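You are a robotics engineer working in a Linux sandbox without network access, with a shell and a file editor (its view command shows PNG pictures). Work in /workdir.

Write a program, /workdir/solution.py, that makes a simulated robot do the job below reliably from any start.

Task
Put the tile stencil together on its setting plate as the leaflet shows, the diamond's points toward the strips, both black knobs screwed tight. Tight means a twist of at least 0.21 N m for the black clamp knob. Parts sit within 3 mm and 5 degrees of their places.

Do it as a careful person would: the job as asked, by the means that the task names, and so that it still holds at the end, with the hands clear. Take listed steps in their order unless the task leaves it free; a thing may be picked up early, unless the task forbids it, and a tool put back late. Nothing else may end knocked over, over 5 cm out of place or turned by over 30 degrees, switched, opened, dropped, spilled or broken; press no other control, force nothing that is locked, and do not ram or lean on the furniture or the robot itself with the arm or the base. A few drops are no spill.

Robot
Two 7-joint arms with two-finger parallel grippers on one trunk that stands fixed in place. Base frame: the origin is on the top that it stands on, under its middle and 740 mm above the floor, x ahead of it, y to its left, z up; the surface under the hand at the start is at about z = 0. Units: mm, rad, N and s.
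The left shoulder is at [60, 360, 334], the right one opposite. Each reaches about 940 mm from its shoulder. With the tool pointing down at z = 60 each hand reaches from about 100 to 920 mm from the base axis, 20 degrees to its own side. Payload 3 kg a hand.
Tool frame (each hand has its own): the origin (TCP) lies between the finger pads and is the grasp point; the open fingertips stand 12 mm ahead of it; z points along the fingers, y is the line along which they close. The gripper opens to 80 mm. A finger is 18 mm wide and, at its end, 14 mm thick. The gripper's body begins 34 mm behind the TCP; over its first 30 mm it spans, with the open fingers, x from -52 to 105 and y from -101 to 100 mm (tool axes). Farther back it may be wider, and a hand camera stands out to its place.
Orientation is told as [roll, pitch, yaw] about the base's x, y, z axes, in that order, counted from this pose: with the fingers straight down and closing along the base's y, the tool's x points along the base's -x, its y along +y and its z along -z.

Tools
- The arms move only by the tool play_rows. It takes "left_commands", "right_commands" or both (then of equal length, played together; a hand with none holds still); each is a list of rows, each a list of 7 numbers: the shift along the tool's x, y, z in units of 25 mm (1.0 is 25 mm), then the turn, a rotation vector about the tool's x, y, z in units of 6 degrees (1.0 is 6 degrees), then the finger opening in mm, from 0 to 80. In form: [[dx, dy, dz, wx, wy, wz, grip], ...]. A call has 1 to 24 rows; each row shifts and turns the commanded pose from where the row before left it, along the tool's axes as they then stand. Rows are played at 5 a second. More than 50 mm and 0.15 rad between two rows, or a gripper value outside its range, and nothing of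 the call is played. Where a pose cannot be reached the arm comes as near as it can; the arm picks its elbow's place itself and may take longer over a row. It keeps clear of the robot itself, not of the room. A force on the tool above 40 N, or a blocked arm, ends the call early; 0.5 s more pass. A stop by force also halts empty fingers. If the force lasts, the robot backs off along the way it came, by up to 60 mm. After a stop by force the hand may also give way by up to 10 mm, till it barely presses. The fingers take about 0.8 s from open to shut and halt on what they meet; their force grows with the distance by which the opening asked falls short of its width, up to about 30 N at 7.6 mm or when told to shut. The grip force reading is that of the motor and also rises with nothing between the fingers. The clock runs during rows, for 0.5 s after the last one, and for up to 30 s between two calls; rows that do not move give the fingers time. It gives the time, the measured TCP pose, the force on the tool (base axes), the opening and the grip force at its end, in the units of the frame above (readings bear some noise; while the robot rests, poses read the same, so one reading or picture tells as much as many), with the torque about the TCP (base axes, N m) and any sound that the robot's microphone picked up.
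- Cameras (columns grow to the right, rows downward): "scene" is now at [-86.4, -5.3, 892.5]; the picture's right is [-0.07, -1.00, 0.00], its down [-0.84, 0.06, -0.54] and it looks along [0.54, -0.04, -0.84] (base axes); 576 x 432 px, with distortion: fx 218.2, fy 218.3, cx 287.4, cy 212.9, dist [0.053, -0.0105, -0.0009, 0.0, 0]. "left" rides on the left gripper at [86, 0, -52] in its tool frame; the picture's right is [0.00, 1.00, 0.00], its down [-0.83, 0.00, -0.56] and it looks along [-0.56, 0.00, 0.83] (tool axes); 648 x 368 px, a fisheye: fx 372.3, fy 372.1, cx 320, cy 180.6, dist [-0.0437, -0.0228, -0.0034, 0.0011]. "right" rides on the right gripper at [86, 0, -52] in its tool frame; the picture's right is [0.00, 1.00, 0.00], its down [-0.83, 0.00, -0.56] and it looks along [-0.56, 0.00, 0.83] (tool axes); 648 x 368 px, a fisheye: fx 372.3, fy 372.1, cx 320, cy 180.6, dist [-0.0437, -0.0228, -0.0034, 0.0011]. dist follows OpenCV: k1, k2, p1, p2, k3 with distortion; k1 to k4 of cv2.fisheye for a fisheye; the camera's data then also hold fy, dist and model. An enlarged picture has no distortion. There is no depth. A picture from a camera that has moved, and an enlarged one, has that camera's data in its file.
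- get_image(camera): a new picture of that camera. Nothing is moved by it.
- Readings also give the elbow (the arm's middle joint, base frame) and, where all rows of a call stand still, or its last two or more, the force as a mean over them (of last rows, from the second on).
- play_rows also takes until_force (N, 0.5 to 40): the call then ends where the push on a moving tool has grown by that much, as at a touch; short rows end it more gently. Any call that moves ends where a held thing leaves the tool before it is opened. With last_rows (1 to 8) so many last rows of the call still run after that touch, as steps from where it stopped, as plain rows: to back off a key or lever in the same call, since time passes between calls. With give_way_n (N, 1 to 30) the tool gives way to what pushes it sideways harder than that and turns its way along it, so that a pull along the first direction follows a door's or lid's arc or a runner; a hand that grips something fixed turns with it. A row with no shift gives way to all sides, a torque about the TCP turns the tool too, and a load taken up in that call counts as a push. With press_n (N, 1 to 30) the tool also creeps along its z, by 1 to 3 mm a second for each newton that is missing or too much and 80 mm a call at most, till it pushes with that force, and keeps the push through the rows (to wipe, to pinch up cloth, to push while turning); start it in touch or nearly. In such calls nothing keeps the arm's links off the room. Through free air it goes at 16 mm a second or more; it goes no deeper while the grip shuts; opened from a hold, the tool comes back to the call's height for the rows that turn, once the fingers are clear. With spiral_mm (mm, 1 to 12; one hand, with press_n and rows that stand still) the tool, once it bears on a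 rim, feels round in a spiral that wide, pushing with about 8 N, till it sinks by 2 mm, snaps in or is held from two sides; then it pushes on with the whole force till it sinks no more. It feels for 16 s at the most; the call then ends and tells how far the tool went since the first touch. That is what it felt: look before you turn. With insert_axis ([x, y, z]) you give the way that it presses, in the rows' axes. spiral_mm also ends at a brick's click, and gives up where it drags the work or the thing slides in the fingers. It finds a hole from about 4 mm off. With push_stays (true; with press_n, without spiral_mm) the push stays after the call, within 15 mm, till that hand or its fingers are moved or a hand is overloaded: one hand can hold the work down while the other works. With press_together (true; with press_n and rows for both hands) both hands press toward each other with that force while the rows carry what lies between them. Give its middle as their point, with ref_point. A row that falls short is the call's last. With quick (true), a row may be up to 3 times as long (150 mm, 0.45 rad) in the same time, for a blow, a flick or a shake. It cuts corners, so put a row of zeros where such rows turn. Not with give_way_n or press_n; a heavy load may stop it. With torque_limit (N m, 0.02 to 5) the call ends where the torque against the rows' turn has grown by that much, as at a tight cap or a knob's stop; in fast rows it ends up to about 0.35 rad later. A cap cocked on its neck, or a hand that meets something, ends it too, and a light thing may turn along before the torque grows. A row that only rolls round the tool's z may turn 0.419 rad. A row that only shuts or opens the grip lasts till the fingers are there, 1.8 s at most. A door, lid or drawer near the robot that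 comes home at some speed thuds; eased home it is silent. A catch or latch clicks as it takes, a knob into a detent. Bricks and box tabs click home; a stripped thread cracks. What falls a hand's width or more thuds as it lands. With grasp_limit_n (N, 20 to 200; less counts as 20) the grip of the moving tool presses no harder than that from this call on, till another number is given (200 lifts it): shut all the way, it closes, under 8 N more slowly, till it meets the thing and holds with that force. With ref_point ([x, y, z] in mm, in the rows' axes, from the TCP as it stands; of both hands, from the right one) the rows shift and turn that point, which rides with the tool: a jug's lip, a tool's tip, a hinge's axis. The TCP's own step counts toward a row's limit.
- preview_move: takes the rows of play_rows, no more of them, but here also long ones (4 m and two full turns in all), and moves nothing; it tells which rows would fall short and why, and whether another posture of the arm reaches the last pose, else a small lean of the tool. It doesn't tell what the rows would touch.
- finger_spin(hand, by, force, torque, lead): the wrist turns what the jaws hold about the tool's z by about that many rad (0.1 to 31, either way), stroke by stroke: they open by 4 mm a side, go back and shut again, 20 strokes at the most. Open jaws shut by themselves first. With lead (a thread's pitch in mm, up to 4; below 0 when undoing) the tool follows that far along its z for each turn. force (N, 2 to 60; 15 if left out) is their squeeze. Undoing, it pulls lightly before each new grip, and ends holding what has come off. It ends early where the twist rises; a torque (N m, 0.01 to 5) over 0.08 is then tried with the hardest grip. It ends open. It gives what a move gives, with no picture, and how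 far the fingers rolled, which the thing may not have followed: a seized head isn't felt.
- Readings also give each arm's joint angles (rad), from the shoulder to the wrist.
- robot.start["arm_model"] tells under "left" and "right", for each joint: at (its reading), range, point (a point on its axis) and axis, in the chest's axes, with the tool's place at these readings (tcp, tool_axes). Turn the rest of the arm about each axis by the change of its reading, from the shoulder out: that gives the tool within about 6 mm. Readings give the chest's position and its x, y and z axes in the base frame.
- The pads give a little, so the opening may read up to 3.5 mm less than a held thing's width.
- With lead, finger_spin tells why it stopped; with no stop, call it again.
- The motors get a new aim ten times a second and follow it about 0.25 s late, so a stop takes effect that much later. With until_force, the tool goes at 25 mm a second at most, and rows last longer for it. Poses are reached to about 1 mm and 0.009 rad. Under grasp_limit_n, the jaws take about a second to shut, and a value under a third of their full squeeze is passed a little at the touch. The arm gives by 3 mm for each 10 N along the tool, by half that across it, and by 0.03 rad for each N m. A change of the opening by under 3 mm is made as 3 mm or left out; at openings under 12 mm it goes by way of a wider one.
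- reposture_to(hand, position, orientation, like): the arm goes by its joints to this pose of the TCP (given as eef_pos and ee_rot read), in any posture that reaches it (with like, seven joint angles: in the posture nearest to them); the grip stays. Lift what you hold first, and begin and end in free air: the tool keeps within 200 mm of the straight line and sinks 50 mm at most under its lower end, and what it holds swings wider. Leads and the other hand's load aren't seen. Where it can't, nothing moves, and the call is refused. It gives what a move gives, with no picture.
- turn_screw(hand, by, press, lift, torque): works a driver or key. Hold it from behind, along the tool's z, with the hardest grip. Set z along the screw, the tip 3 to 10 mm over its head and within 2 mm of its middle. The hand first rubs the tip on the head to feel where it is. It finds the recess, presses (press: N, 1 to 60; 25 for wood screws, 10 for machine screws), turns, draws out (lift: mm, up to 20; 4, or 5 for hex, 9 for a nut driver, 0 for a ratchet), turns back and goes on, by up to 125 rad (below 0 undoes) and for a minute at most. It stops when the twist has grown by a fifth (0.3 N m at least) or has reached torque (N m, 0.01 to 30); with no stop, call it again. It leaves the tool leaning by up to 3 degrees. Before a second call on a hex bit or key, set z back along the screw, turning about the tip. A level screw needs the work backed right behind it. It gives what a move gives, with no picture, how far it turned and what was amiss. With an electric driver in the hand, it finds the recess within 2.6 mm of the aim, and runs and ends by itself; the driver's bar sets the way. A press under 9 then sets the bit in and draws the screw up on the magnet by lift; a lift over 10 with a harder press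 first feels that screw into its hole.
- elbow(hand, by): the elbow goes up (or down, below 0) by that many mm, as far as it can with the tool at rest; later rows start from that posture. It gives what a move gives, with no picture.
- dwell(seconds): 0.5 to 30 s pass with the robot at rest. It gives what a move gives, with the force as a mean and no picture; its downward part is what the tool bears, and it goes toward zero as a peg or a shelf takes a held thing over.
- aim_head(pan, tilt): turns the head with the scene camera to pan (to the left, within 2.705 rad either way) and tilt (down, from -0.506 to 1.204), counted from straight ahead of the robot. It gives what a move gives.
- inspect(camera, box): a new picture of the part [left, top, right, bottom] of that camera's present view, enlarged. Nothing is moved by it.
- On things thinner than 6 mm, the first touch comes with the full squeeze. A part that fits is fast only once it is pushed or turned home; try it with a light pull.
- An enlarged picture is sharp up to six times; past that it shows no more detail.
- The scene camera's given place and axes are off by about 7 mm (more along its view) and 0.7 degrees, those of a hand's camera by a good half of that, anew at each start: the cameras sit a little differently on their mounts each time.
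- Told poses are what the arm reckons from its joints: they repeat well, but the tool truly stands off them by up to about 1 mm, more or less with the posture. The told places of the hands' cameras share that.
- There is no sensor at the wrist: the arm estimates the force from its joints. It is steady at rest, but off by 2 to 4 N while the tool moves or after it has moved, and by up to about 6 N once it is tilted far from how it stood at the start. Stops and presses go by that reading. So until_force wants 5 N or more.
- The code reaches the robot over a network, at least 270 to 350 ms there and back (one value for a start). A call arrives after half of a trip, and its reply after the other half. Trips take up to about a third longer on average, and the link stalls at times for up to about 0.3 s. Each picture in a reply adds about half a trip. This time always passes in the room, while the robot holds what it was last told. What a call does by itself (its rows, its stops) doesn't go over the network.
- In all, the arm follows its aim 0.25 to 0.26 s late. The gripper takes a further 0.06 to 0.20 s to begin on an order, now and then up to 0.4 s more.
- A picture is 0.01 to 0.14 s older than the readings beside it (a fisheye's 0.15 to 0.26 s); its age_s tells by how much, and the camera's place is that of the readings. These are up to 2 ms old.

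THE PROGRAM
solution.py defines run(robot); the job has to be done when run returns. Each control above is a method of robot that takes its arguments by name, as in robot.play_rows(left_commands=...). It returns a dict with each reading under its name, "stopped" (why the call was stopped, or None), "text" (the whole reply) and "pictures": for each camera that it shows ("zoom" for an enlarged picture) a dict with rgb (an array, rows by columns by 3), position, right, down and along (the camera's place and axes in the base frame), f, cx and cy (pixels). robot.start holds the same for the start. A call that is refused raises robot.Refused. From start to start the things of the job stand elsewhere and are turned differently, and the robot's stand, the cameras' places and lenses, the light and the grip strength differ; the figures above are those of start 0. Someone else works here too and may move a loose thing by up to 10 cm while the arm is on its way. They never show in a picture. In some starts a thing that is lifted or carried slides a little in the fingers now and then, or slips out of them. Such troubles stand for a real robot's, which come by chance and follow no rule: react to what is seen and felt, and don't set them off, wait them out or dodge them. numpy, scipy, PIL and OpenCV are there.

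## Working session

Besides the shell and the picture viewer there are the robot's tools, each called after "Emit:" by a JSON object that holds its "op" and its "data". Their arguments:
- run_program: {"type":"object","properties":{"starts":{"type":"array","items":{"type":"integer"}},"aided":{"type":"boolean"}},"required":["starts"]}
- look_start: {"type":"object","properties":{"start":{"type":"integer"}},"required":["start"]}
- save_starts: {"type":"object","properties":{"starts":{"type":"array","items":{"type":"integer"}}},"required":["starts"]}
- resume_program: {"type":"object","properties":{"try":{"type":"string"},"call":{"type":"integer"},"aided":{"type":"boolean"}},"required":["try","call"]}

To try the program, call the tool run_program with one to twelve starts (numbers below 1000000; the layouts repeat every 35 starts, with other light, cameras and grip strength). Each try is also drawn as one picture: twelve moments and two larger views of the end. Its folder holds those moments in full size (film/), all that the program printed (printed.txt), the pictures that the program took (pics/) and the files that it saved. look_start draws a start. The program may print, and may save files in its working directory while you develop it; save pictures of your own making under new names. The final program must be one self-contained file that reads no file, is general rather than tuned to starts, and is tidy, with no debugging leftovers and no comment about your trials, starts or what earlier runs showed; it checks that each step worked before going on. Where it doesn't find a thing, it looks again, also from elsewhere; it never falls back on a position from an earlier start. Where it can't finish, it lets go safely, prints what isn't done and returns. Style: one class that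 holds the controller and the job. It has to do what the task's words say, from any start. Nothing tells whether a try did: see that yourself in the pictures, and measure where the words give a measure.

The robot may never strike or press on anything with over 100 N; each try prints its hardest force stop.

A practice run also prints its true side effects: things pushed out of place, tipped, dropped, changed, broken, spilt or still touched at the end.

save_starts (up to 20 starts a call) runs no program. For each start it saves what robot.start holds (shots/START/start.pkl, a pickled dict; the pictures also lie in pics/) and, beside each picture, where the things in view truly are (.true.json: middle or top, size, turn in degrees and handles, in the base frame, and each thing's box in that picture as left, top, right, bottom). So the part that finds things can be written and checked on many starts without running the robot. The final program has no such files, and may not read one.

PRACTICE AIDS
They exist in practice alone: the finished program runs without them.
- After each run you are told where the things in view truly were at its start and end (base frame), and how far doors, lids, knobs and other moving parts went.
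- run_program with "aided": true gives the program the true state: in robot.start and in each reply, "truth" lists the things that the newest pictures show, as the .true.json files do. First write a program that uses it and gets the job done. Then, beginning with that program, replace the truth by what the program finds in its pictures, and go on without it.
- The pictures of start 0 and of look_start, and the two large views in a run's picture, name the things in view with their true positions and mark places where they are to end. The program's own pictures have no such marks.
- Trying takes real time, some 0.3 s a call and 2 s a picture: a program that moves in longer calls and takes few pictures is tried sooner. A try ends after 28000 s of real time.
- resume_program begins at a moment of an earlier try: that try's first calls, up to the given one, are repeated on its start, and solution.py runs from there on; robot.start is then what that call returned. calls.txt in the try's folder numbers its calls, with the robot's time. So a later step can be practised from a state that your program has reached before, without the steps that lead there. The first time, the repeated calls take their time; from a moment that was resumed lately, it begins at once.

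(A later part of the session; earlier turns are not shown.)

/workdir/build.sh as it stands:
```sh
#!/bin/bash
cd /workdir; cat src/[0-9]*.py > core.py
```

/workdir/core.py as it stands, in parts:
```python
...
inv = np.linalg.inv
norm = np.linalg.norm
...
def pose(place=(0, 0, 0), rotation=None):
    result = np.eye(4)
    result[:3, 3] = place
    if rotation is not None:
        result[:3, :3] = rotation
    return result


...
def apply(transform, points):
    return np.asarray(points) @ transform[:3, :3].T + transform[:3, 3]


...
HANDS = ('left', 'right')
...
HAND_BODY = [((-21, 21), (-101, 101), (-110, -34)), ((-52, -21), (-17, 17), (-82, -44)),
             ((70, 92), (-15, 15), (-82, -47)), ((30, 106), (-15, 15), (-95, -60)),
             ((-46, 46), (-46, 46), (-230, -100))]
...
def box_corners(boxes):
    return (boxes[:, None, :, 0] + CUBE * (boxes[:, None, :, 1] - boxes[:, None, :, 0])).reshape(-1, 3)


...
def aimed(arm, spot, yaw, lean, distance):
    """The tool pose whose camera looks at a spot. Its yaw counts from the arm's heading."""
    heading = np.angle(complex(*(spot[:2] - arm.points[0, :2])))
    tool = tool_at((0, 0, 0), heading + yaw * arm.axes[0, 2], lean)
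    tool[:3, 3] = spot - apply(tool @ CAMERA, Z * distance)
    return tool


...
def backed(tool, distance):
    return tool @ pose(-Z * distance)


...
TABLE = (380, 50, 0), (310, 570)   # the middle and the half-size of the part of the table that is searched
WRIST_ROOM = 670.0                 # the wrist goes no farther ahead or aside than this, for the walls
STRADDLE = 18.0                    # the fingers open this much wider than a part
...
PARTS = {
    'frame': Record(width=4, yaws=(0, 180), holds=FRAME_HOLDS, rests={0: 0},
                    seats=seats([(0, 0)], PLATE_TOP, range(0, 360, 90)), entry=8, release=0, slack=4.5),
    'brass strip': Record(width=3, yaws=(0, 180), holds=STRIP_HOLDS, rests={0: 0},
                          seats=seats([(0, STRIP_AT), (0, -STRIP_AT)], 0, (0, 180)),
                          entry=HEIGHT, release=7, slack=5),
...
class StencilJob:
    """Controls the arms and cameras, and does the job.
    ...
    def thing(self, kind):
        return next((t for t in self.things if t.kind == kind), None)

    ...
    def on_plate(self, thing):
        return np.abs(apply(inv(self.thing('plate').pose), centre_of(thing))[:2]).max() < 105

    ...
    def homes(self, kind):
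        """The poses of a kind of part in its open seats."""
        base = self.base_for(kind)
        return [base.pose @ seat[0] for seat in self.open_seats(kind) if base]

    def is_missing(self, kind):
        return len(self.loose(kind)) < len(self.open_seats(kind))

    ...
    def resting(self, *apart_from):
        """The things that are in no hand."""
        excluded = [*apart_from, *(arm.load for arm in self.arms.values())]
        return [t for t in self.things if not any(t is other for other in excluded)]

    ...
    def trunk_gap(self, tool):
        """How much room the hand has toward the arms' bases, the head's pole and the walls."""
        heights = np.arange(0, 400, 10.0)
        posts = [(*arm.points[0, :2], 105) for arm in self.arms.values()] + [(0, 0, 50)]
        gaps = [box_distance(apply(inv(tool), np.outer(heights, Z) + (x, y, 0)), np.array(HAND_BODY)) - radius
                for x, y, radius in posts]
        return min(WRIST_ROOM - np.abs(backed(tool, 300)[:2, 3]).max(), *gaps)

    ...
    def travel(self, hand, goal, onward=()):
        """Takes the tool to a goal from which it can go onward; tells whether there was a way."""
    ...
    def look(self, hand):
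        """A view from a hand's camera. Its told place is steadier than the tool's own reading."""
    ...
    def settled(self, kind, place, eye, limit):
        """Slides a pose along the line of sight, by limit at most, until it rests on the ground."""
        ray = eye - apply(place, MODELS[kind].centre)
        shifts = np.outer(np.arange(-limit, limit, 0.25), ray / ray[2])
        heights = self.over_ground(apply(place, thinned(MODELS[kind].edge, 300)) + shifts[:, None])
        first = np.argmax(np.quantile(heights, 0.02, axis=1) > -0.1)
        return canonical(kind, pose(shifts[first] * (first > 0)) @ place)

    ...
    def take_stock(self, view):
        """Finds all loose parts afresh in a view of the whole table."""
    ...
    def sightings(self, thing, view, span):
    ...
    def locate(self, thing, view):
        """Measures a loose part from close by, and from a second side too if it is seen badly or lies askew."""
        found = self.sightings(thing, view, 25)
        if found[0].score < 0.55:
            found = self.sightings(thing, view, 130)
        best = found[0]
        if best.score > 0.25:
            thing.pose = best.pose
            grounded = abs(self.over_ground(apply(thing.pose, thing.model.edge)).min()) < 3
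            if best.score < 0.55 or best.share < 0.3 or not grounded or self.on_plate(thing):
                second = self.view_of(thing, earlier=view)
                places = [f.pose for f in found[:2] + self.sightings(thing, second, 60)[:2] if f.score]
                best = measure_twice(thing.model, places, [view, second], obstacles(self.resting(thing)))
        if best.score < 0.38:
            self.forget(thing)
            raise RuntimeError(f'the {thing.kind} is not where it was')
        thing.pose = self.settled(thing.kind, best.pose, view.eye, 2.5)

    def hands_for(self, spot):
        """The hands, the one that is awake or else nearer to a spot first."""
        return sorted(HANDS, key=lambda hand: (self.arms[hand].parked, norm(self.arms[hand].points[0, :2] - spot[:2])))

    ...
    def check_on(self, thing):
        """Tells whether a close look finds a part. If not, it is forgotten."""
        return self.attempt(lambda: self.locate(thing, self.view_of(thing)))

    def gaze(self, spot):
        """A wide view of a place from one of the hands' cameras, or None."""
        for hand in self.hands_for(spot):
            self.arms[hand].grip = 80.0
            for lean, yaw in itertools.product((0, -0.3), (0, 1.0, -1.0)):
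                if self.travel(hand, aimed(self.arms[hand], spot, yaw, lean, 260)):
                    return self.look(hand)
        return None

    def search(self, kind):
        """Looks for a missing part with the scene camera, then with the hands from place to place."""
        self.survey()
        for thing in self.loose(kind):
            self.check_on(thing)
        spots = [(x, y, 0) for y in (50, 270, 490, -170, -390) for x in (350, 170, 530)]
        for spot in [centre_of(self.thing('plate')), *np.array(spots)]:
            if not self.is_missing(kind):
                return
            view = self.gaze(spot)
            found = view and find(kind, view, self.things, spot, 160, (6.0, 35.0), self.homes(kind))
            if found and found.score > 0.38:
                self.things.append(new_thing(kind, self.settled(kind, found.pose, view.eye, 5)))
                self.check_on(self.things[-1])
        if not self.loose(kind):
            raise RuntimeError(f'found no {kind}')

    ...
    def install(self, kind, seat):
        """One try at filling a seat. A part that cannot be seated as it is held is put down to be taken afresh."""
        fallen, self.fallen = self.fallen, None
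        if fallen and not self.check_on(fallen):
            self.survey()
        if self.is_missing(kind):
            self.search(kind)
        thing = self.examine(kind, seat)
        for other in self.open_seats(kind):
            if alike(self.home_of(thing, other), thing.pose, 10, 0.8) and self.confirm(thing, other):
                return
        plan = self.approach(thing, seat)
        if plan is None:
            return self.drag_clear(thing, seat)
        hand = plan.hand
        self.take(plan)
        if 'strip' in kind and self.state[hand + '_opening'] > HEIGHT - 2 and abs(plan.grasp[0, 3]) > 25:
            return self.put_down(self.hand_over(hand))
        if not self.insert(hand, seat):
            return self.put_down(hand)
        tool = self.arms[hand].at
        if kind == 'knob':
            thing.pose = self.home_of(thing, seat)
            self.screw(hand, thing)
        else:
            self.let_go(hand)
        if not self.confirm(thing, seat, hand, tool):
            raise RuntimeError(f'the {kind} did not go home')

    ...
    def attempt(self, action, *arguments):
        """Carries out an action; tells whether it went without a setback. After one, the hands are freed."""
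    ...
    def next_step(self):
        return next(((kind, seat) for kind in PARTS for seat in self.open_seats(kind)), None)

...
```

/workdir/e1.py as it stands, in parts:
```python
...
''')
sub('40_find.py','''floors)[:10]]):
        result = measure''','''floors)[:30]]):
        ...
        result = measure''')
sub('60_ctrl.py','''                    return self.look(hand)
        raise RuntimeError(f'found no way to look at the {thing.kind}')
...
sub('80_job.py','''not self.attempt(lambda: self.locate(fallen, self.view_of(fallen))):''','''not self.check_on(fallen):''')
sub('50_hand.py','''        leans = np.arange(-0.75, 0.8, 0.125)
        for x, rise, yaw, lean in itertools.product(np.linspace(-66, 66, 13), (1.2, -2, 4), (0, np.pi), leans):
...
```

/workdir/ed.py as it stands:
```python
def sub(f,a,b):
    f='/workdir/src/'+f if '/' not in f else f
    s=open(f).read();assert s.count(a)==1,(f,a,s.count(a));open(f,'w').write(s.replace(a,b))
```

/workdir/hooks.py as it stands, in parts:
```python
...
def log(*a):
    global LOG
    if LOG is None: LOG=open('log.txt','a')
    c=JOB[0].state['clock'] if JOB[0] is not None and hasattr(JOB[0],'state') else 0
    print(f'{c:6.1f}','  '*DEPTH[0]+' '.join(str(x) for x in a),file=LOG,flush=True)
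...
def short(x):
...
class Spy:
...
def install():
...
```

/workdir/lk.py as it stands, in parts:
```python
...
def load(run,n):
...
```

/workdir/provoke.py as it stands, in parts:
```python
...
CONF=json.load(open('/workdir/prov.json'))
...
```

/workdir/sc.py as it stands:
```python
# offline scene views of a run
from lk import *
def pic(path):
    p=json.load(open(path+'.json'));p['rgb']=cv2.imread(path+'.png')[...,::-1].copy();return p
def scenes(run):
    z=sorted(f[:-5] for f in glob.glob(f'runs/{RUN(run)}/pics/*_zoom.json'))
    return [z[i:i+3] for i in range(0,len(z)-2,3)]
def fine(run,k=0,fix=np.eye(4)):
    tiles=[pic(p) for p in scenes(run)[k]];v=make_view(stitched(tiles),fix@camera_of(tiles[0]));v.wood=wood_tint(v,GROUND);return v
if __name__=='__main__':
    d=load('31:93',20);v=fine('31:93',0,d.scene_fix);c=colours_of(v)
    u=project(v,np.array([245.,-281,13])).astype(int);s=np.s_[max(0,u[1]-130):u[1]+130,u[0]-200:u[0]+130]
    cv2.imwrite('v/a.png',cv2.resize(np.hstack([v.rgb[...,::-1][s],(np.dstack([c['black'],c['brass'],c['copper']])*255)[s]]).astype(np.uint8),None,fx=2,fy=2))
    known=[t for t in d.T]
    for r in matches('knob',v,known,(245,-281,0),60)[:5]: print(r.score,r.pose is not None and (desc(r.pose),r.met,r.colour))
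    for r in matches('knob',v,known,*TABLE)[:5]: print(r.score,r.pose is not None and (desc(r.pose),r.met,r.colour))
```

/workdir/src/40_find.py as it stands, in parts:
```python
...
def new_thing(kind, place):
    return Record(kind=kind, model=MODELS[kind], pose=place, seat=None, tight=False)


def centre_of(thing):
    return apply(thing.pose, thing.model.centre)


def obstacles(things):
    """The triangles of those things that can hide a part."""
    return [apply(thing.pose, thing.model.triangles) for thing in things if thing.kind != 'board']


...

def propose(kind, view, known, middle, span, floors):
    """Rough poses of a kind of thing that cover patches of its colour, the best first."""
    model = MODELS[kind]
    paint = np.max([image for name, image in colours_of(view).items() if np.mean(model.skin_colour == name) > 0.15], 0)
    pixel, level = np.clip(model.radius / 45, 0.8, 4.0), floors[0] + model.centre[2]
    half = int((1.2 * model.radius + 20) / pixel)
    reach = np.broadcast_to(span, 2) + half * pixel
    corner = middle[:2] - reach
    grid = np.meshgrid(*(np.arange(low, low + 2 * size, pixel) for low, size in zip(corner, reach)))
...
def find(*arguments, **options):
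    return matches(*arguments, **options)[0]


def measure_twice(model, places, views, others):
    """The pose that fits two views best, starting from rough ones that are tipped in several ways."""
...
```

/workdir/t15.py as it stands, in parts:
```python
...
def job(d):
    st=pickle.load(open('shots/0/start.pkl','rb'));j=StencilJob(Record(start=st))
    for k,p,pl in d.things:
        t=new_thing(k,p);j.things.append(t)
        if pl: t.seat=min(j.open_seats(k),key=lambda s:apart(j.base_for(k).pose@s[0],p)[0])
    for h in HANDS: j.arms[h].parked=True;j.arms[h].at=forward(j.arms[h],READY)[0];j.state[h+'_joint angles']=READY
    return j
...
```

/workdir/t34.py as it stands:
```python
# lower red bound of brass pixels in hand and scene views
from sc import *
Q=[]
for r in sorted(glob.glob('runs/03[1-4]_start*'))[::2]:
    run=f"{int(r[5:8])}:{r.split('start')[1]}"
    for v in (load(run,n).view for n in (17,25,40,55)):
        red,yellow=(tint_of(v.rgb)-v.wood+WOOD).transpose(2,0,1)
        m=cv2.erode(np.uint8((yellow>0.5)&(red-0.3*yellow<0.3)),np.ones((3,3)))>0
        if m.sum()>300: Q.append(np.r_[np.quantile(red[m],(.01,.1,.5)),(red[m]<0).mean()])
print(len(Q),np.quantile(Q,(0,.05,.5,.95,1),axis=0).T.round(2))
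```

```bash
cd /workdir; export OMP_NUM_THREADS=1 OPENBLAS_NUM_THREADS=1; python3 - <<'E'
from ed import sub
sub('40_find.py','''def propose(kind,''','''def is_pierced(model, place, things):
    """Whether other things reach so deep into a part at this pose that it cannot be there."""
    points = apply(inv(place), np.concatenate([apply(t.pose, t.model.cloud) for t in things]))
    points = points[norm(points - model.centre, axis=1) < model.radius]
    nearest = cKDTree(model.skin).query(points)[1]
    return (((model.skin[nearest] - points) * model.skin_normal[nearest]).sum(1) > 3).sum() > 5


def propose(kind,''')
sub('50_hand.py','''WRIST_ROOM = 670.0                 # the wrist goes no farther ahead or aside than this, for the walls''','''ROOM = 700.0                       # hand and wrist go no farther ahead or aside than this, for the walls''')
sub('60_ctrl.py','''        return min(WRIST_ROOM - np.abs(backed(tool, 300)[:2, 3]).max(), *gaps)''','''        wrist, hand = backed(tool, 300)[:2, 3], apply(tool, box_corners(np.array(HAND_BODY)))[:, :2]
        return min(ROOM - 30 - np.abs(wrist).max(), ROOM - np.abs(hand).max(), *gaps)''')
sub('60_ctrl.py','''        """The hands, the one that is awake or else nearer to a spot first."""
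        return sorted(HANDS, key=lambda hand: (self.arms[hand].parked, norm(self.arms[hand].points[0, :2] - spot[:2])))''','''        """The hands, first the one that is awake, unless the other is much nearer to a spot."""
        return sorted(HANDS, key=lambda h: norm(self.arms[h].points[0, :2] - spot[:2]) + 400 * self.arms[h].parked)''')
sub('60_ctrl.py','''                best = measure_twice(thing.model, places, [view, second], obstacles(self.resting(thing)))
''','''                best = measure_twice(thing.model, places, [view, second], obstacles(self.resting(thing)))
                if best.score and is_pierced(thing.model, best.pose, [t for t in self.resting(thing) if t.seat]):
                    best.score = 0.0
''')
sub('60_ctrl.py','''    def search(self, kind):''','''    def scan(self, kind, spot):
        """Looks round a place for a part. Shadows in the stencil look like knobs, so from afar it is left out."""
        view, plate = self.gaze(spot), self.thing('plate')
        lid = [new_thing('lid', plate.pose)] if norm(spot - centre_of(plate)) > 150 else []
        found = view and find(kind, view, self.things + lid, spot, 160, (6.0, 35.0), self.homes(kind))
        if found and found.score > 0.38:
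            self.things.append(new_thing(kind, self.settled(kind, found.pose, view.eye, 5)))
            self.check_on(self.things[-1])

    def search(self, kind):''')
sub('60_ctrl.py','''            if not self.is_missing(kind):
                return
            view = self.gaze(spot)
            found = view and find(kind, view, self.things, spot, 160, (6.0, 35.0), self.homes(kind))
            if found and found.score > 0.38:
                self.things.append(new_thing(kind, self.settled(kind, found.pose, view.eye, 5)))
                self.check_on(self.things[-1])
''','''            if self.is_missing(kind):
                self.attempt(self.scan, kind, spot)
''')
sub('40_find.py','''    points = apply(inv(place), np.concatenate([apply(t.pose, t.model.cloud) for t in things]))
''','''    points = np.concatenate([np.zeros((0, 3)), *(apply(inv(place) @ t.pose, t.model.cloud) for t in things)])
''')
E
./build.sh; awk 'length>120' core.py | wc -l
sed -i 's/for n in (17,25,40,55))/for n in (17,22,27))/' t34.py; python3 t34.py
cat > t35.py <<'E'
# two-view results of past runs: are they pierced?
from t15 import *
import re
for r in sorted(glob.glob('runs/0[23]*_start*')):
    try: L=open(r+'/log.txt').read()
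    except: continue
    run=f"{int(r[5:8])}:{r.split('start')[1]}"
    for m in re.finditer(r'locate ([a-z ]+)\([^)]*\) view(\d+)\n(?:(?!.*measure_twice)(?!.*= locate)(?!.*RAISED).*\n)+.*measure_twice score ([\d.]+) (.*)\n',L):
        if float(m[3])<0.38 or (m[1]!='knob' and hash(m[0])%4): continue
        n2=int(re.findall(r'-> view(\d+)',m[0])[-1])
        try: a,b=load(run,int(m[2])),load(run,n2);j=job(b)
        except Exception as e: continue
        x=np.array(re.findall(r'[-\d.]+',m[4])[:3],float);th=min((t for t in j.things if t.kind==m[1] and not t.seat),key=lambda t:norm(t.pose[:3,3]-x))
        if not j.on_plate(th): continue
        pl=[f.pose for f in j.sightings(th,a.view,25)[:2]+j.sightings(th,b.view,60)[:2] if f.score]
        f=measure_twice(th.model,pl,[a.view,b.view],obstacles(j.resting(th)))
        if f.score: print(run,m[1],m[2],short(f),is_pierced(th.model,f.pose,[t for t in j.resting(th) if t.seat]),flush=True)
E
timeout 500 python3 t35.py
```

```text
0
71 [[0.03 0.07 0.2  0.25 0.41]
 [0.11 0.18 0.24 0.28 0.44]
 [0.22 0.26 0.3  0.41 0.52]
 [0.   0.   0.   0.   0.  ]]
20:70 copper strip 48 score 0.78 (385.3,155.1,28.6 y-4.7 t0.4) False
23:77 knob 96 score 0.68 (314.4,147.2,43.9 y92.8 t0.5) False
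23:77 knob 104 score 0.74 (346.6,-25.4,44.3 y102.6 t0.6) False
30:81 frame 19 score 0.66 (421.1,54.7,17.5 y84.3 t2.5) False
30:81 frame 22 score 0.66 (377.4,115.8,23.0 y-92.9 t3.3) False
31:84 copper strip 74 score 0.77 (353.5,175.1,16.9 y179.8 t0.5) False
34:126 knob 95 score 0.44 (377.4,95.3,26.3 y-90.0 t62.9) False
34:126 knob 98 score 0.45 (328.6,97.5,26.8 y91.3 t63.8) False
34:126 knob 102 score 0.42 (376.9,9.4,37.3 y-96.4 t122.6) False
34:126 knob 126 score 0.42 (324.7,3.4,26.0 y91.7 t81.2) False
34:126 knob 143 score 0.38 (368.5,11.4,6.7 y-89.1 t65.6) False
34:126 knob 146 score 0.24 (374.3,59.0,13.1 y89.5 t89.7) False
34:126 knob 170 score 0.38 (380.5,89.1,33.1 y-89.4 t67.2) False
34:126 knob 178 score 0.41 (336.5,89.6,17.4 y92.1 t56.4) False
34:126 knob 189 score 0.42 (292.0,60.1,1.1 y-96.5 t50.4) False
34:126 knob 196 score 0.43 (377.2,94.8,25.7 y-90.6 t62.6) False
34:126 knob 200 score 0.33 (326.0,105.9,31.9 y93.5 t62.8) False
34:126 knob 236 score 0.32 (377.4,99.1,25.6 y-89.4 t64.1) False
34:126 knob 242 score 0.30 (426.2,142.5,2.2 y177.1 t53.4) False
34:126 knob 248 score 0.44 (376.7,8.1,37.7 y-91.4 t122.3) False
34:126 knob 259 score 0.28 (378.9,-0.6,29.6 y-89.7 t64.6) False
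34:127 frame 19 score 0.62 (354.0,191.5,18.8 y101.3 t0.1) False
```

```bash
cd /workdir; export OMP_NUM_THREADS=1 OPENBLAS_NUM_THREADS=1; cat >> t35.py <<'E'
E
sed -i 's/^        if f.score: print(run.*/        if f.score:\n            P=np.concatenate([np.zeros((0,3))]+[apply(inv(f.pose)@t.pose,t.model.cloud) for t in j.resting(th) if t.seat]);P=P[norm(P-th.model.centre,axis=1)<th.model.radius];k=cKDTree(th.model.skin).query(P)[1];D=((th.model.skin[k]-P)*th.model.skin_normal[k]).sum(1);print(run,m[1],m[2],short(f),sum(bool(t.seat) for t in j.things),[(D>x).sum().item() for x in (0,1,1.5,2,3)],flush=True)/' t35.py; sed -i "s/runs\/0\[23\]\*_start\*/runs\/0[23][034]_start*/" t35.py; timeout 500 python3 t35.py
```

```text
20:54 brass strip 32 score 0.76 (355.9,163.8,18.4 y75.0 t0.0) 1 [51, 10, 4, 1, 0]
20:56 copper strip 46 score 0.75 (352.7,74.4,18.2 y179.7 t0.4) 3 [107, 8, 2, 0, 0]
20:73 brass strip 38 score 0.70 (438.0,8.0,22.0 y-91.7 t8.3) 2 [1, 0, 0, 0, 0]
23:74 ring 71 score 0.76 (401.7,103.1,17.9 y87.5 t0.4) 8 [3, 0, 0, 0, 0]
23:77 handle 87 score 0.44 (331.5,60.9,39.9 y-79.3 t0.3) 10 [595, 56, 42, 13, 6]
23:77 knob 96 score 0.68 (314.4,147.2,43.9 y92.8 t0.5) 11 [106, 0, 0, 0, 0]
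23:77 knob 104 score 0.74 (346.6,-25.4,44.3 y102.6 t0.6) 12 [111, 0, 0, 0, 0]
34:126 knob 95 score 0.44 (377.4,95.3,26.3 y-90.0 t62.9) 11 [52, 13, 4, 1, 0]
34:126 knob 98 score 0.45 (328.6,97.5,26.8 y91.3 t63.8) 11 [41, 6, 2, 1, 0]
34:126 knob 102 score 0.42 (376.9,9.4,37.3 y-96.4 t122.6) 11 [78, 28, 19, 6, 0]
34:126 knob 126 score 0.42 (324.7,3.4,26.0 y91.7 t81.2) 11 [99, 27, 14, 1, 0]
34:126 knob 143 score 0.38 (368.5,11.4,6.7 y-89.1 t65.6) 11 [0, 0, 0, 0, 0]
34:126 knob 146 score 0.24 (374.3,59.0,13.1 y89.5 t89.7) 11 [13, 4, 3, 2, 0]
34:126 knob 170 score 0.38 (380.5,89.1,33.1 y-89.4 t67.2) 11 [91, 33, 17, 1, 0]
34:126 knob 178 score 0.41 (336.5,89.6,17.4 y92.1 t56.4) 11 [3, 0, 0, 0, 0]
34:126 knob 189 score 0.42 (292.0,60.1,1.1 y-96.5 t50.4) 11 [0, 0, 0, 0, 0]
34:126 knob 196 score 0.43 (377.2,94.8,25.7 y-90.6 t62.6) 11 [44, 9, 4, 1, 0]
34:126 knob 200 score 0.33 (326.0,105.9,31.9 y93.5 t62.8) 11 [69, 27, 15, 2, 0]
34:126 knob 236 score 0.32 (377.4,99.1,25.6 y-89.4 t64.1) 11 [54, 14, 3, 2, 0]
34:126 knob 242 score 0.30 (426.2,142.5,2.2 y177.1 t53.4) 11 [0, 0, 0, 0, 0]
34:126 knob 248 score 0.44 (376.7,8.1,37.7 y-91.4 t122.3) 11 [83, 36, 25, 11, 0]
34:126 knob 259 score 0.28 (378.9,-0.6,29.6 y-89.7 t64.6) 11 [79, 23, 12, 5, 0]
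34:145 brass strip 36 score 0.72 (421.2,21.9,21.8 y-78.8 t2.8) 2 [45, 7, 4, 2, 0]
```

```bash
cd /workdir; python3 - <<'E'
import re,glob
for r in sorted(glob.glob('runs/0*_start*')):
    if r.endswith('034_start126'): continue
    try: L=open(r+'/log.txt').read()
    except: continue
    o=[m[1]+'@'+re.sub(r'\.\d','',m[2]) for m in re.finditer(r'locate knob\([^)]*\) view\d+\n(?:(?!.*measure_twice)(?!.*= locate)(?!.*RAISED).*\n)+.*measure_twice score ([\d.]+) (.*)\n',L)]
    if o: print(r[5:],' '.join(o[:7]))
E
```

```text
020_start70 0.77@(184,-277,1 y-23 t14)
023_start77 0.55@(314,147,43 y92 t0) 0.60@(346,-25,44 y102 t0)
031_start93 0.30@(279,134,7 y-30 t16) 0.27@(281,136,13 y-78 t13) 0.20@(264,226,58 y-144 t24) 0.15@(239,234,46 y-148 t23) 0.27@(280,121,8 y3 t39) 0.26@(280,136,12 y-154 t9) 0.15@(243,244,43 y-139 t23)
033_start122 0.60@(244,-248,12 y14 t0)
034_start140 0.71@(183,-277,1 y-22 t14)
```

```bash
cd /workdir; export OMP_NUM_THREADS=1 OPENBLAS_NUM_THREADS=1; python3 - <<'E'
from ed import sub
import re
s=open('src/40_find.py').read();s=re.sub(r'def is_pierced.*?\n\n\n','',s,flags=re.S);open('src/40_find.py','w').write(s)
sub('60_ctrl.py','''                if best.score and is_pierced(thing.model, best.pose, [t for t in self.resting(thing) if t.seat]):
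                    best.score = 0.0
        if best.score < 0.38:
''','''        if best.score < (0.48 if thing.kind == 'knob' and self.on_plate(thing) else 0.38):   # shadows mimic knobs
''')
sub('60_ctrl.py','''"""Looks round a place for a part. Shadows in the stencil look like knobs, so from afar it is left out."""''','''"""Looks round a place for a part. Unless that place is near it, the plate with its shadows is left out."""''')
E
./build.sh; awk 'length>120' core.py | wc -l; diff old/core_032.py core.py | grep -c '^>'
cat > t36.py <<'E'
# take_stock on the first scene view of many runs, against the logged result
from sc import *
from t15 import job
from hooks import short
for r in sys.argv[1:]:
    run=f"{int(r[5:8])}:{r.split('start')[1]}"
    d=load(run,16);v=fine(run,0,d.scene_fix);j=job(d);j.things=[t for t in j.things if t.kind in('board','plate','leaflet')];j.take_stock(v)
    new=[t for t in j.things if t.kind in PARTS];old=[t for t in d.T if t.kind in PARTS]
    far=lambda a,B:min([norm(centre_of(a)-centre_of(b)) for b in B if b.kind==a.kind]+[999])>4
    print(run,len(new),'+',[short(t) for t in new if far(t,old)],'-',[short(t) for t in old if far(t,new)],flush=True)
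E
ls -d runs/034_start* runs/03[23]_start* > /tmp/rr; (timeout 570 python3 t36.py $(awk 'NR%2' /tmp/rr) > /tmp/o1 &  timeout 570 python3 t36.py $(awk 'NR%2==0' /tmp/rr) > /tmp/o2; wait); cat /tmp/o1 /tmp/o2 | grep -v "13 + \[\] - \[\]"; cat /tmp/o1 /tmp/o2 | wc -l
```

```text
0
29
32:105 13 + ['frame(460.9,-214.8,9.8 y-12.5 t5.6)'] - ['frame(461.7,-217.5,59.5 y-12.4 t5.9)']
32:107 13 + ['frame(438.4,-284.0,12.2 y92.2 t0.2)', 'handle(478.1,365.3,11.8 y90.2 t0.2)'] - ['frame(437.0,-283.8,61.8 y92.1 t0.3)', 'handle(49.2,124.0,47.4 y92.0 t166.9)']
32:109 13 + ['frame(433.5,-205.5,12.9 y-8.4 t0.6)'] - ['frame(433.0,-205.6,62.0 y-8.2 t0.3)']
32:111 13 + ['frame(412.3,-171.9,12.7 y-2.8 t0.4)'] - ['frame(411.8,-172.6,61.2 y-2.9 t0.1)']
32:113 13 + ['frame(493.6,-157.9,12.9 y6.7 t0.5)'] - ['frame(493.7,-158.1,60.9 y6.8 t0.1)']
32:91 13 + ['frame(428.3,-214.1,12.5 y90.1 t0.3)'] - ['frame(428.5,-214.4,60.7 y90.1 t0.2)']
33:114 13 + ['frame(464.3,-194.2,12.5 y-81.8 t0.4)'] - ['frame(463.2,-194.0,61.3 y-81.9 t0.1)']
33:116 13 + ['frame(468.1,-199.4,12.3 y68.8 t0.2)'] - ['frame(466.6,-199.1,61.2 y68.8 t0.2)']
33:118 13 + ['frame(428.8,-214.9,12.3 y-89.9 t0.2)'] - ['frame(428.5,-214.3,61.4 y-89.9 t0.1)']
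33:120 13 + ['frame(428.8,-114.4,12.6 y90.0 t0.5)', 'ring(167.9,-39.3,5.7 y-7.5 t17.7)', 'knob(155.6,-192.3,0.4 y-178.3 t6.8)'] - ['frame(427.8,-114.8,61.4 y89.9 t0.2)', 'ring(163.0,-38.3,0.3 y42.5 t0.7)', 'knob(167.8,-192.3,5.3 y0.1 t50.1)']
33:124 13 + ['frame(444.0,-177.5,12.6 y1.9 t0.5)'] - ['frame(443.5,-177.9,60.3 y1.8 t0.3)']
34:126 13 + ['frame(428.2,-215.0,12.5 y90.1 t0.4)', 'knob(167.9,-240.8,0.2 y171.2 t4.0)', 'knob(221.0,-228.2,12.1 y98.8 t2.6)'] - ['frame(427.7,-215.3,60.8 y90.4 t0.4)']
34:128 13 + ['frame(463.3,-185.4,13.0 y86.3 t0.7)', 'ring(301.9,-19.8,12.5 y-153.0 t1.3)', 'ring(157.1,-39.4,0.2 y156.1 t0.3)'] - ['frame(463.9,-184.7,62.1 y86.6 t0.2)', 'ring(677.9,-350.3,14.3 y-178.8 t49.3)', 'ring(680.6,-399.1,13.6 y-176.4 t47.0)']
34:142 13 + ['frame(437.6,-283.1,12.5 y92.3 t0.4)'] - ['frame(435.6,-283.1,61.0 y92.3 t0.0)']
34:144 13 + ['frame(434.8,-206.8,12.9 y-8.5 t0.5)'] - ['frame(433.5,-206.8,61.5 y-8.6 t0.2)']
34:146 13 + ['frame(411.9,-172.2,12.9 y-3.0 t0.6)'] - ['frame(412.3,-171.9,61.3 y-2.6 t0.1)']
32:106 13 + ['frame(475.9,-188.5,12.3 y-23.8 t0.2)'] - ['frame(475.2,-188.0,60.6 y-23.7 t0.2)']
32:108 13 + ['frame(386.1,-319.7,12.3 y-83.0 t0.2)'] - ['frame(385.1,-319.2,61.7 y-82.9 t0.2)']
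32:110 13 + ['frame(428.1,-214.6,12.5 y90.0 t0.3)'] - ['frame(427.4,-215.0,61.6 y90.2 t0.1)']
32:112 13 + ['frame(430.5,-194.1,12.9 y-93.4 t0.6)'] - ['frame(429.9,-194.0,61.7 y-93.4 t0.1)']
32:84 13 + ['frame(428.2,-114.6,12.5 y90.0 t0.4)'] - ['frame(427.0,-115.2,61.4 y90.3 t0.1)']
32:93 13 + ['frame(463.4,-186.1,13.1 y86.2 t0.7)'] - ['frame(464.1,-185.1,61.8 y86.3 t0.2)']
33:115 13 + ['frame(427.8,-114.7,12.6 y89.9 t0.5)'] - ['frame(427.2,-114.7,61.7 y90.1 t0.2)']
33:117 13 + ['frame(367.3,-303.6,12.3 y88.4 t0.2)'] - ['frame(367.4,-303.5,61.1 y88.6 t0.2)']
33:121 13 + ['frame(442.4,-95.9,12.6 y93.9 t0.5)'] - ['frame(441.3,-95.1,61.2 y94.2 t0.1)']
33:123 13 + ['frame(445.5,-334.8,12.7 y-82.2 t0.4)'] - ['frame(445.9,-333.9,60.5 y-82.2 t0.4)']
33:125 13 + ['frame(428.3,-114.8,12.8 y-90.2 t0.5)'] - ['frame(428.4,-115.6,60.9 y-90.0 t0.2)']
34:127 13 + ['frame(459.7,-212.7,12.3 y-27.6 t0.3)'] - ['frame(458.2,-212.2,61.5 y-27.7 t0.3)']
34:129 13 + ['frame(459.2,-180.6,12.5 y-0.9 t0.3)'] - ['frame(457.9,-180.4,60.9 y-1.0 t0.2)']
34:141 13 + ['frame(475.9,-186.7,12.5 y-23.7 t0.3)'] - ['frame(475.0,-187.0,62.0 y-23.7 t0.1)']
34:143 13 + ['frame(387.0,-319.4,12.3 y-83.0 t0.3)'] - ['frame(385.4,-319.3,61.8 y-82.9 t0.5)']
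34:145 13 + ['frame(427.4,-214.9,12.3 y90.0 t0.2)'] - ['frame(427.4,-214.9,61.0 y90.0 t0.3)']
34:147 13 + ['frame(430.6,-194.0,12.7 y86.4 t0.5)'] - ['frame(430.4,-193.4,61.5 y86.5 t0.1)']
36
```

```bash
cd /workdir; sed -n '/^def run/,$p' hooks.py | cut -c1-200
```

```text
def run(robot):
    install();t=time.process_time()
    try:
        import provoke;provoke.install(robot);K.run(Spy(robot))
        if provoke.CONF.get('gauge'): gauge(JOB[0])
    except Exception: log(traceback.format_exc());print(traceback.format_exc()[-400:])
    log('cpu',time.process_time()-t)
```

```bash
cd /workdir; python3 - <<'E'
from ed import sub
sub('/workdir/hooks.py','''        import provoke;provoke.install(robot);K.run(Spy(robot))
''','''        import provoke;provoke.install(robot)
        if provoke.CONF.get('blind'):
            ts=K.StencilJob.take_stock
            def blind(j,v):
                ts(j,v);j.things=[t for t in j.things if t.seat or t.kind not in provoke.CONF['blind'] or j.on_plate(t) or j.next_step()[0]!=t.kind and j.thing('holder') is not None]
            K.StencilJob.take_stock=blind
        K.run(Spy(robot))
''')
E
echo '{"blind":["knob","diamond"]}' > prov.json; grep -n "CONF" provoke.py | head -5 | cut -c1-200
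```

```text
1:# dev only: emulated slips. CONF: kind -> list of carries (by index) that slip, or a probability
3:CONF=json.load(open('/workdir/prov.json'))
6:    start=int(re.search(r'start(\d+)',os.getcwd()).group(1));rng=np.random.default_rng(start+CONF.get('seed',0))
9:        k=plan.thing.kind;i=st['n'][k]=st['n'].get(k,-1)+1;c=CONF.get(k,0)
11:        st['left']=int(rng.integers(*CONF.get('rows',(2,40)))) if hit else None
```

Emit:
{"op": "run_program", "data": {"starts": [126,148]}}

```text
start 126: the program ran to its end; ended at 1322 s after 552 calls; force stops 0; side effects: none; picture: runs/035_start126/film.png
truly, at the start (base frame, mm): setting plate middle [353.0, 50.0, 19.0], turned -90.0 degrees; stencil frame middle [428.0, -215.0, 31.0], turned -90.0 degrees; brass strip middle [248.0, 315.0, 23.0], turned -90.0 degrees; copper strip middle [303.0, 315.0, 23.0], turned -90.0 degrees; brass strip middle [413.0, 315.0, 23.0], turned -90.0 degrees; copper strip middle [358.0, 315.0, 23.0], turned -90.0 degrees; brass ring middle [303.0, -120.0, 23.0], turned -90.0 degrees; brass ring middle [303.0, -192.0, 23.0], turned -90.0 degrees; brass ring middle [231.0, -120.0, 23.0], turned -90.0 degrees; brass ring middle [166.0, -118.0, 11.0], turned -124.0 degrees; copper diamond middle [285.0, -307.0, 23.0], turned -6.0 degrees; stencil handle middle [548.0, 330.0, 34.0], turned -170.0 degrees; black clamp knob middle [169.0, -241.0, 10.0], turned 30.0 degrees; black clamp knob middle [221.0, -229.0, 22.0], turned 143.0 degrees; stencil leaflet middle [637.0, 23.0, 133.0], turned -89.0 degrees; stencil ware board middle [353.0, 50.0, 10.0], turned -90.0 degrees
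truly, at the end (base frame, mm): setting plate middle [353.0, 50.0, 19.0], turned -90.0 degrees; stencil frame middle [353.0, 50.0, 37.0], turned -90.0 degrees; brass strip middle [377.0, 50.0, 29.0], turned -90.0 degrees; copper strip middle [353.0, 26.0, 29.0], turned 0.0 degrees; brass strip middle [329.0, 50.0, 29.0], turned -90.0 degrees; copper strip middle [353.0, 74.0, 29.0], turned 0.0 degrees; brass ring middle [305.0, 99.0, 29.0], turned 106.0 degrees; brass ring middle [401.0, 99.0, 29.0], turned -127.0 degrees; brass ring middle [305.0, 2.0, 29.0], turned -129.0 degrees; brass ring middle [401.0, 3.0, 29.0], turned -107.0 degrees; copper diamond middle [353.0, 51.0, 29.0], turned 45.0 degrees; stencil handle middle [352.0, 51.0, 65.0], turned -90.0 degrees; black clamp knob middle [352.0, -38.0, 53.0], turned 7.0 degrees; black clamp knob middle [353.0, 138.0, 53.0], turned 115.0 degrees
Setback: the fingers missed the ring
Setback: the right arm did not get through: stopped in row 11 (left hand): the arm was blocked (arm near the other arm); the commanded pose is now the measured one

start 148: the program ran to its end; ended at 1214 s after 482 calls; force stops 1, the hardest at 40 N; side effects: none; picture: runs/035_start148/film.png
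truly, at the start (base frame, mm): setting plate middle [353.0, 150.0, 19.0], turned -90.0 degrees; stencil frame middle [493.0, -158.0, 31.0], turned -173.0 degrees; brass strip middle [248.0, 415.0, 23.0], turned -90.0 degrees; copper strip middle [303.0, 415.0, 23.0], turned -90.0 degrees; brass strip middle [413.0, 415.0, 23.0], turned -90.0 degrees; copper strip middle [358.0, 415.0, 23.0], turned -90.0 degrees; brass ring middle [132.0, -4.0, 11.0], turned -102.0 degrees; brass ring middle [303.0, -92.0, 23.0], turned -90.0 degrees; brass ring middle [284.0, -25.0, 23.0], turned 146.0 degrees; brass ring middle [178.0, -69.0, 19.0], turned -6.0 degrees; copper diamond middle [241.0, -163.0, 23.0], turned -168.0 degrees; stencil handle middle [480.0, 491.0, 37.0], turned 81.0 degrees; black clamp knob middle [171.0, -218.0, 10.0], turned 33.0 degrees; black clamp knob middle [266.0, -250.0, 22.0], turned -128.0 degrees; stencil leaflet middle [639.0, 162.0, 133.0], turned -88.0 degrees; stencil ware board middle [353.0, 150.0, 10.0], turned -90.0 degrees
truly, at the end (base frame, mm): setting plate middle [351.0, 150.0, 19.0], turned -89.0 degrees; stencil frame middle [351.0, 150.0, 37.0], turned -90.0 degrees; brass strip middle [375.0, 150.0, 29.0], turned 90.0 degrees; copper strip middle [351.0, 126.0, 29.0], turned -180.0 degrees; brass strip middle [327.0, 150.0, 29.0], turned -90.0 degrees; copper strip middle [350.0, 174.0, 29.0], turned 0.0 degrees; brass ring middle [400.0, 103.0, 29.0], turned 105.0 degrees; brass ring middle [303.0, 102.0, 29.0], turned -85.0 degrees; brass ring middle [399.0, 199.0, 29.0], turned 169.0 degrees; brass ring middle [302.0, 198.0, 29.0], turned -5.0 degrees; copper diamond middle [351.0, 150.0, 29.0], turned -135.0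 degrees; stencil handle middle [351.0, 150.0, 65.0], turned 90.0 degrees; black clamp knob middle [351.0, 62.0, 53.0], turned 180.0 degrees; black clamp knob middle [350.0, 238.0, 53.0], turned -152.0 degrees
```

```bash
cd /workdir; echo '{}' > prov.json; n=$(grep -n "arm near the other arm" runs/035_start126/log.txt | head -1 | cut -d: -f1); sed -n $((n-14)),$((n+3))p runs/035_start126/log.txt | sed -E 's/ +/ /g' | cut -c1-130; echo; n=$(grep -n "passed its limit" runs/035_start148/log.txt | head -1 | cut -d: -f1); sed -n $((n-7)),$((n+6))p runs/035_start148/log.txt | sed -E 's/ +/ /g' | cut -c1-200
```

```text
 628.2 travel right (387.1,443.2,163.0 y-51.5 t180.0) -> False 
 628.2 travel right (292.0,475.7,163.0 y-166.1 t180.0) -> False 
 632.0 travel right (316.0,390.4,138.1 y-108.8 t162.8) -> True 
 632.0 look right -> view79 call 366 tool(315.4,390.1,138.3 y-108.8 t163.0) q[ 1.02 0.88 0.29 1.36 -0.33 0.64 0.17] F[0.2, 0.3, -0
 632.0 travel left (131.4,444.4,163.0 y-130.3 t180.0) -> False 
 632.0 travel left (110.8,497.9,163.0 y172.4 t180.0) -> False 
 632.0 travel left (187.5,432.9,163.0 y-73.0 t180.0) -> False 
 632.0 travel left (102.0,409.7,138.1 y-130.3 t162.8) -> False 
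 632.0 travel left (65.7,503.8,138.1 y172.4 t162.8) -> False 
 632.0 travel left (200.8,389.4,138.1 y-73.0 t162.8) -> False 
 632.0 travel right (162.3,430.8,163.0 y-97.4 t180.0) -> False 
 632.0 travel right (215.7,451.5,163.0 y-40.1 t180.0) -> False 
 632.0 travel right (116.0,464.4,163.0 y-154.7 t180.0) -> False 
 632.0 travel right (156.5,385.6,138.1 y-97.4 t162.8) -> False 
 632.0 # 368 play_rows stopped in row 11 (left hand): the arm was blocked (arm near the other arm); the commanded pose is now the 
 636.2 travel RAISED RuntimeError('the right arm did not get through: stopped in row 11 (left hand): the arm was blocked (arm near
 658.7 travel left (472.4,474.1,163.0 y-164.5 t180.0) -> True 
 658.7 look left -> view80 call 378 tool(472.5,473.4,162.5 y-164.7 t179.9) q[-0.03 -0.04 -0.24 2.63 -0.02 0.56 0.01] F[-0.6, -1.3,

 684.6 # 401 play_rows stopped in row 5 (left hand): the force on the tool changed by as much as was asked; the commanded pose now li | 
 687.0 feel left (354.4,237.7,63.8 y-180.0 t179.6) -> 6.70 at(353.9,238.4,70.4 y-179.7 t179.9) F[0.0, 1.9, 2.7] 
 687.0 = insert -> True 
 687.0 screw left knob(353.2,237.7,44.2 y-15.0 t0.1)
 687.0 # 402 finger_spin None | [('fingers rolled', 19.548), ('strokes', 7)]
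 751.1 # 403 finger_spin None | [('fingers rolled', 15.708), ('strokes', 6)]
 812.5 # 404 finger_spin None | [('fingers rolled', 12.392), ('strokes', 7)]
 874.8 # 405 finger_spin the force on the tool passed its limit at 40 N (the readings are from after the stop); the commanded pose is n | [('stops so far', '1, the hardest at 40 N'), ('fingers rolled'
 895.8 set_grip left 40.50 -> 40.00 
 897.7 confirm knob(353.2,237.7,44.2 y-15.0 t0.1) [24..(88.0,0.0,26.0 y-15.0 t0.0)] left (353.9,238.4,70.4 y-179.7 t179.9)
 900.6 travel left (353.8,238.3,145.4 y-179.7 t179.9) -> True 
 900.6 look left -> view91 call 410 tool(354.7,237.3,144.5 y-179.7 t179.8) q[-0. -0.32 0.49 2.97 0.32 0.48 0.18] F[-0.6, 1.5, 0.7] 
 900.6 measure_base frame(353.3,149.7,18.4 y90.0 t0.1) view91 -> True frame(352.2,148.7,18.1 y90.0 t0.1) n1 met 0.71 col 0.89 sh 0.42 
 900.6 measure_in_seat knob(353.2,237.7,44.2 y-15.0 t0.1) [24..(88.0,0.0,26.0 y-15.0 t0.0)] view91 -> there True h0.3 tw0.0 scores 0.71 0.70 0.70 0.70 0.29 0.27 sh0.73 
```

```bash
cd /workdir; grep -E "finger_spin|tighten|feel left|feel right" runs/035_start148/log.txt | awk '$1>680' | sed -E 's/ +/ /g' | cut -c1-290; sed -n 401,407p runs/035_start148/calls.txt; sed -n '/^def gauge/,/^def run/p' hooks.py | cut -c1-260
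```

```text
 687.0 feel left (354.4,237.7,63.8 y-180.0 t179.6) -> 6.70 at(353.9,238.4,70.4 y-179.7 t179.9) F[0.0, 1.9, 2.7] 
 687.0 # 402 finger_spin None | [('fingers rolled', 19.548), ('strokes', 7)]
 751.1 # 403 finger_spin None | [('fingers rolled', 15.708), ('strokes', 6)]
 812.5 # 404 finger_spin None | [('fingers rolled', 12.392), ('strokes', 7)]
 874.8 # 405 finger_spin the force on the tool passed its limit at 40 N (the readings are from after the stop); the commanded pose is n | [('stops so far', '1, the hardest at 40 N'), ('fingers rolled', 0.209), ('strokes', 2)]
 900.6 tighten knob(352.2,236.9,44.2 y-18.6 t0.4) (352.1,236.7,44.0 y-15.0 t0.1)
 929.5 feel right (352.1,236.7,63.2 y45.0 t180.0) -> 3.17 at(352.1,236.7,63.2 y45.0 t180.0) F[1.8, 1.8, 1.2] 
 929.5 # 422 finger_spin the twist at the wrist rose to the torque asked for | [('stops so far', '1, the hardest at 40 N'), ('fingers rolled', 4.102), ('strokes', 3)]
 997.2 feel left (172.5,-218.7,19.3 y0.6 t164.9) -> 1.11 at(172.5,-218.7,19.3 y0.6 t164.9) F[-0.3, 0.6, 1.7] 
1008.3 feel left (353.8,-179.8,25.5 y-45.0 t165.0) 6.00 -> 6.00 at(353.8,-179.8,31.5 y-45.2 t164.9) F[2.1, 1.3, 3.4] 
1022.0 feel left (353.6,-179.6,31.6 y-42.6 t179.4) -> 0.53 at(353.6,-179.6,31.6 y-42.6 t179.4) F[-0.1, 0.8, 3.0] 
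1042.6 feel left (351.9,61.2,62.6 y-179.9 t179.9) -> 6.83 at(351.6,62.3,69.3 y180.0 t179.5) F[-0.4, -1.2, 2.3] 
1042.6 # 470 finger_spin None | [('stops so far', '1, the hardest at 40 N'), ('fingers rolled', 20.595), ('strokes', 7)]
1106.8 # 471 finger_spin None | [('stops so far', '1, the hardest at 40 N'), ('fingers rolled', 15.708), ('strokes', 6)]
1168.3 # 472 finger_spin the twist at the wrist rose to the torque asked for | [('stops so far', '1, the hardest at 40 N'), ('fingers rolled', 1.868), ('strokes', 3)]
401 687.0 s play_rows
402 751.1 s finger_spin
403 812.5 s finger_spin
404 874.8 s finger_spin
405 894.0 s finger_spin
406 895.8 s play_rows
407 897.7 s play_rows
def gauge(j):
    for knob in [t for t in j.things if t.kind=='knob' and t.seat]:
        home=knob.pose;hand=min(HANDS,key=lambda h:j.cramp(h,home));arm=j.arms[hand]
        j.feel(hand,j.reach_over(hand,knob,[tool_at(home[:3,3]+Z*KNOB_TOP,y) for y in np.radians(sorted(ROUND,key=lambda a:min(a,360-a)))],45.,0))
        j.set_grip(hand,0.);out=[];m0=j.state[hand+'_moment'][2]
        for i in range(22):
            j.robot.get_image(camera=hand);x=min((x for x in j.robot.truth if 'knob' in x['name']),key=lambda x:norm(x['centre']-home[:3,3]))
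            m=j.state[hand+'_moment'][2]-m0;out.append(f"{m:.2f}@{x['yaw']:.0f}")
            if abs(m)>.7: break
            j.play(hand,[arm.at@flat(0,0,0,.012)],rest=3)
        log('## GAUGE',*out);j.withdraw(hand,45.)
    for h in HANDS: j.park(h)
def run(robot):
```

```bash
cd /workdir; python3 - <<'E'
from ed import sub
sub('60_ctrl.py','''        """A wide view of a place from one of the hands' cameras, or None."""
        for hand in self.hands_for(spot):
            self.arms[hand].grip = 80.0
            for lean, yaw in itertools.product((0, -0.3), (0, 1.0, -1.0)):
                if self.travel(hand, aimed(self.arms[hand], spot, yaw, lean, 260)):
                    return self.look(hand)
''','''        """A wide view of a place from a hand that need not cross over to the other arm's side for it, or None."""
        for hand in self.hands_for(spot):
            arm = self.arms[hand]
            arm.grip = 80.0
            for lean, yaw in itertools.product((0, -0.3), (0, 1.0, -1.0)):
                if abs(spot[1] - arm.points[0, 1]) < 700 and self.travel(hand, aimed(arm, spot, yaw, lean, 260)):
                    return self.look(hand)
''')
E
./build.sh; awk 'length>120' core.py | wc -l; cp core.py old/core_036.py; for d in runs/03*_start*; do grep -m1 take_stock $d/log.txt | grep -c "leaflet(" ; done | sort | uniq -c; cat prov.json
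```

```text
0
     56 1
{}
```

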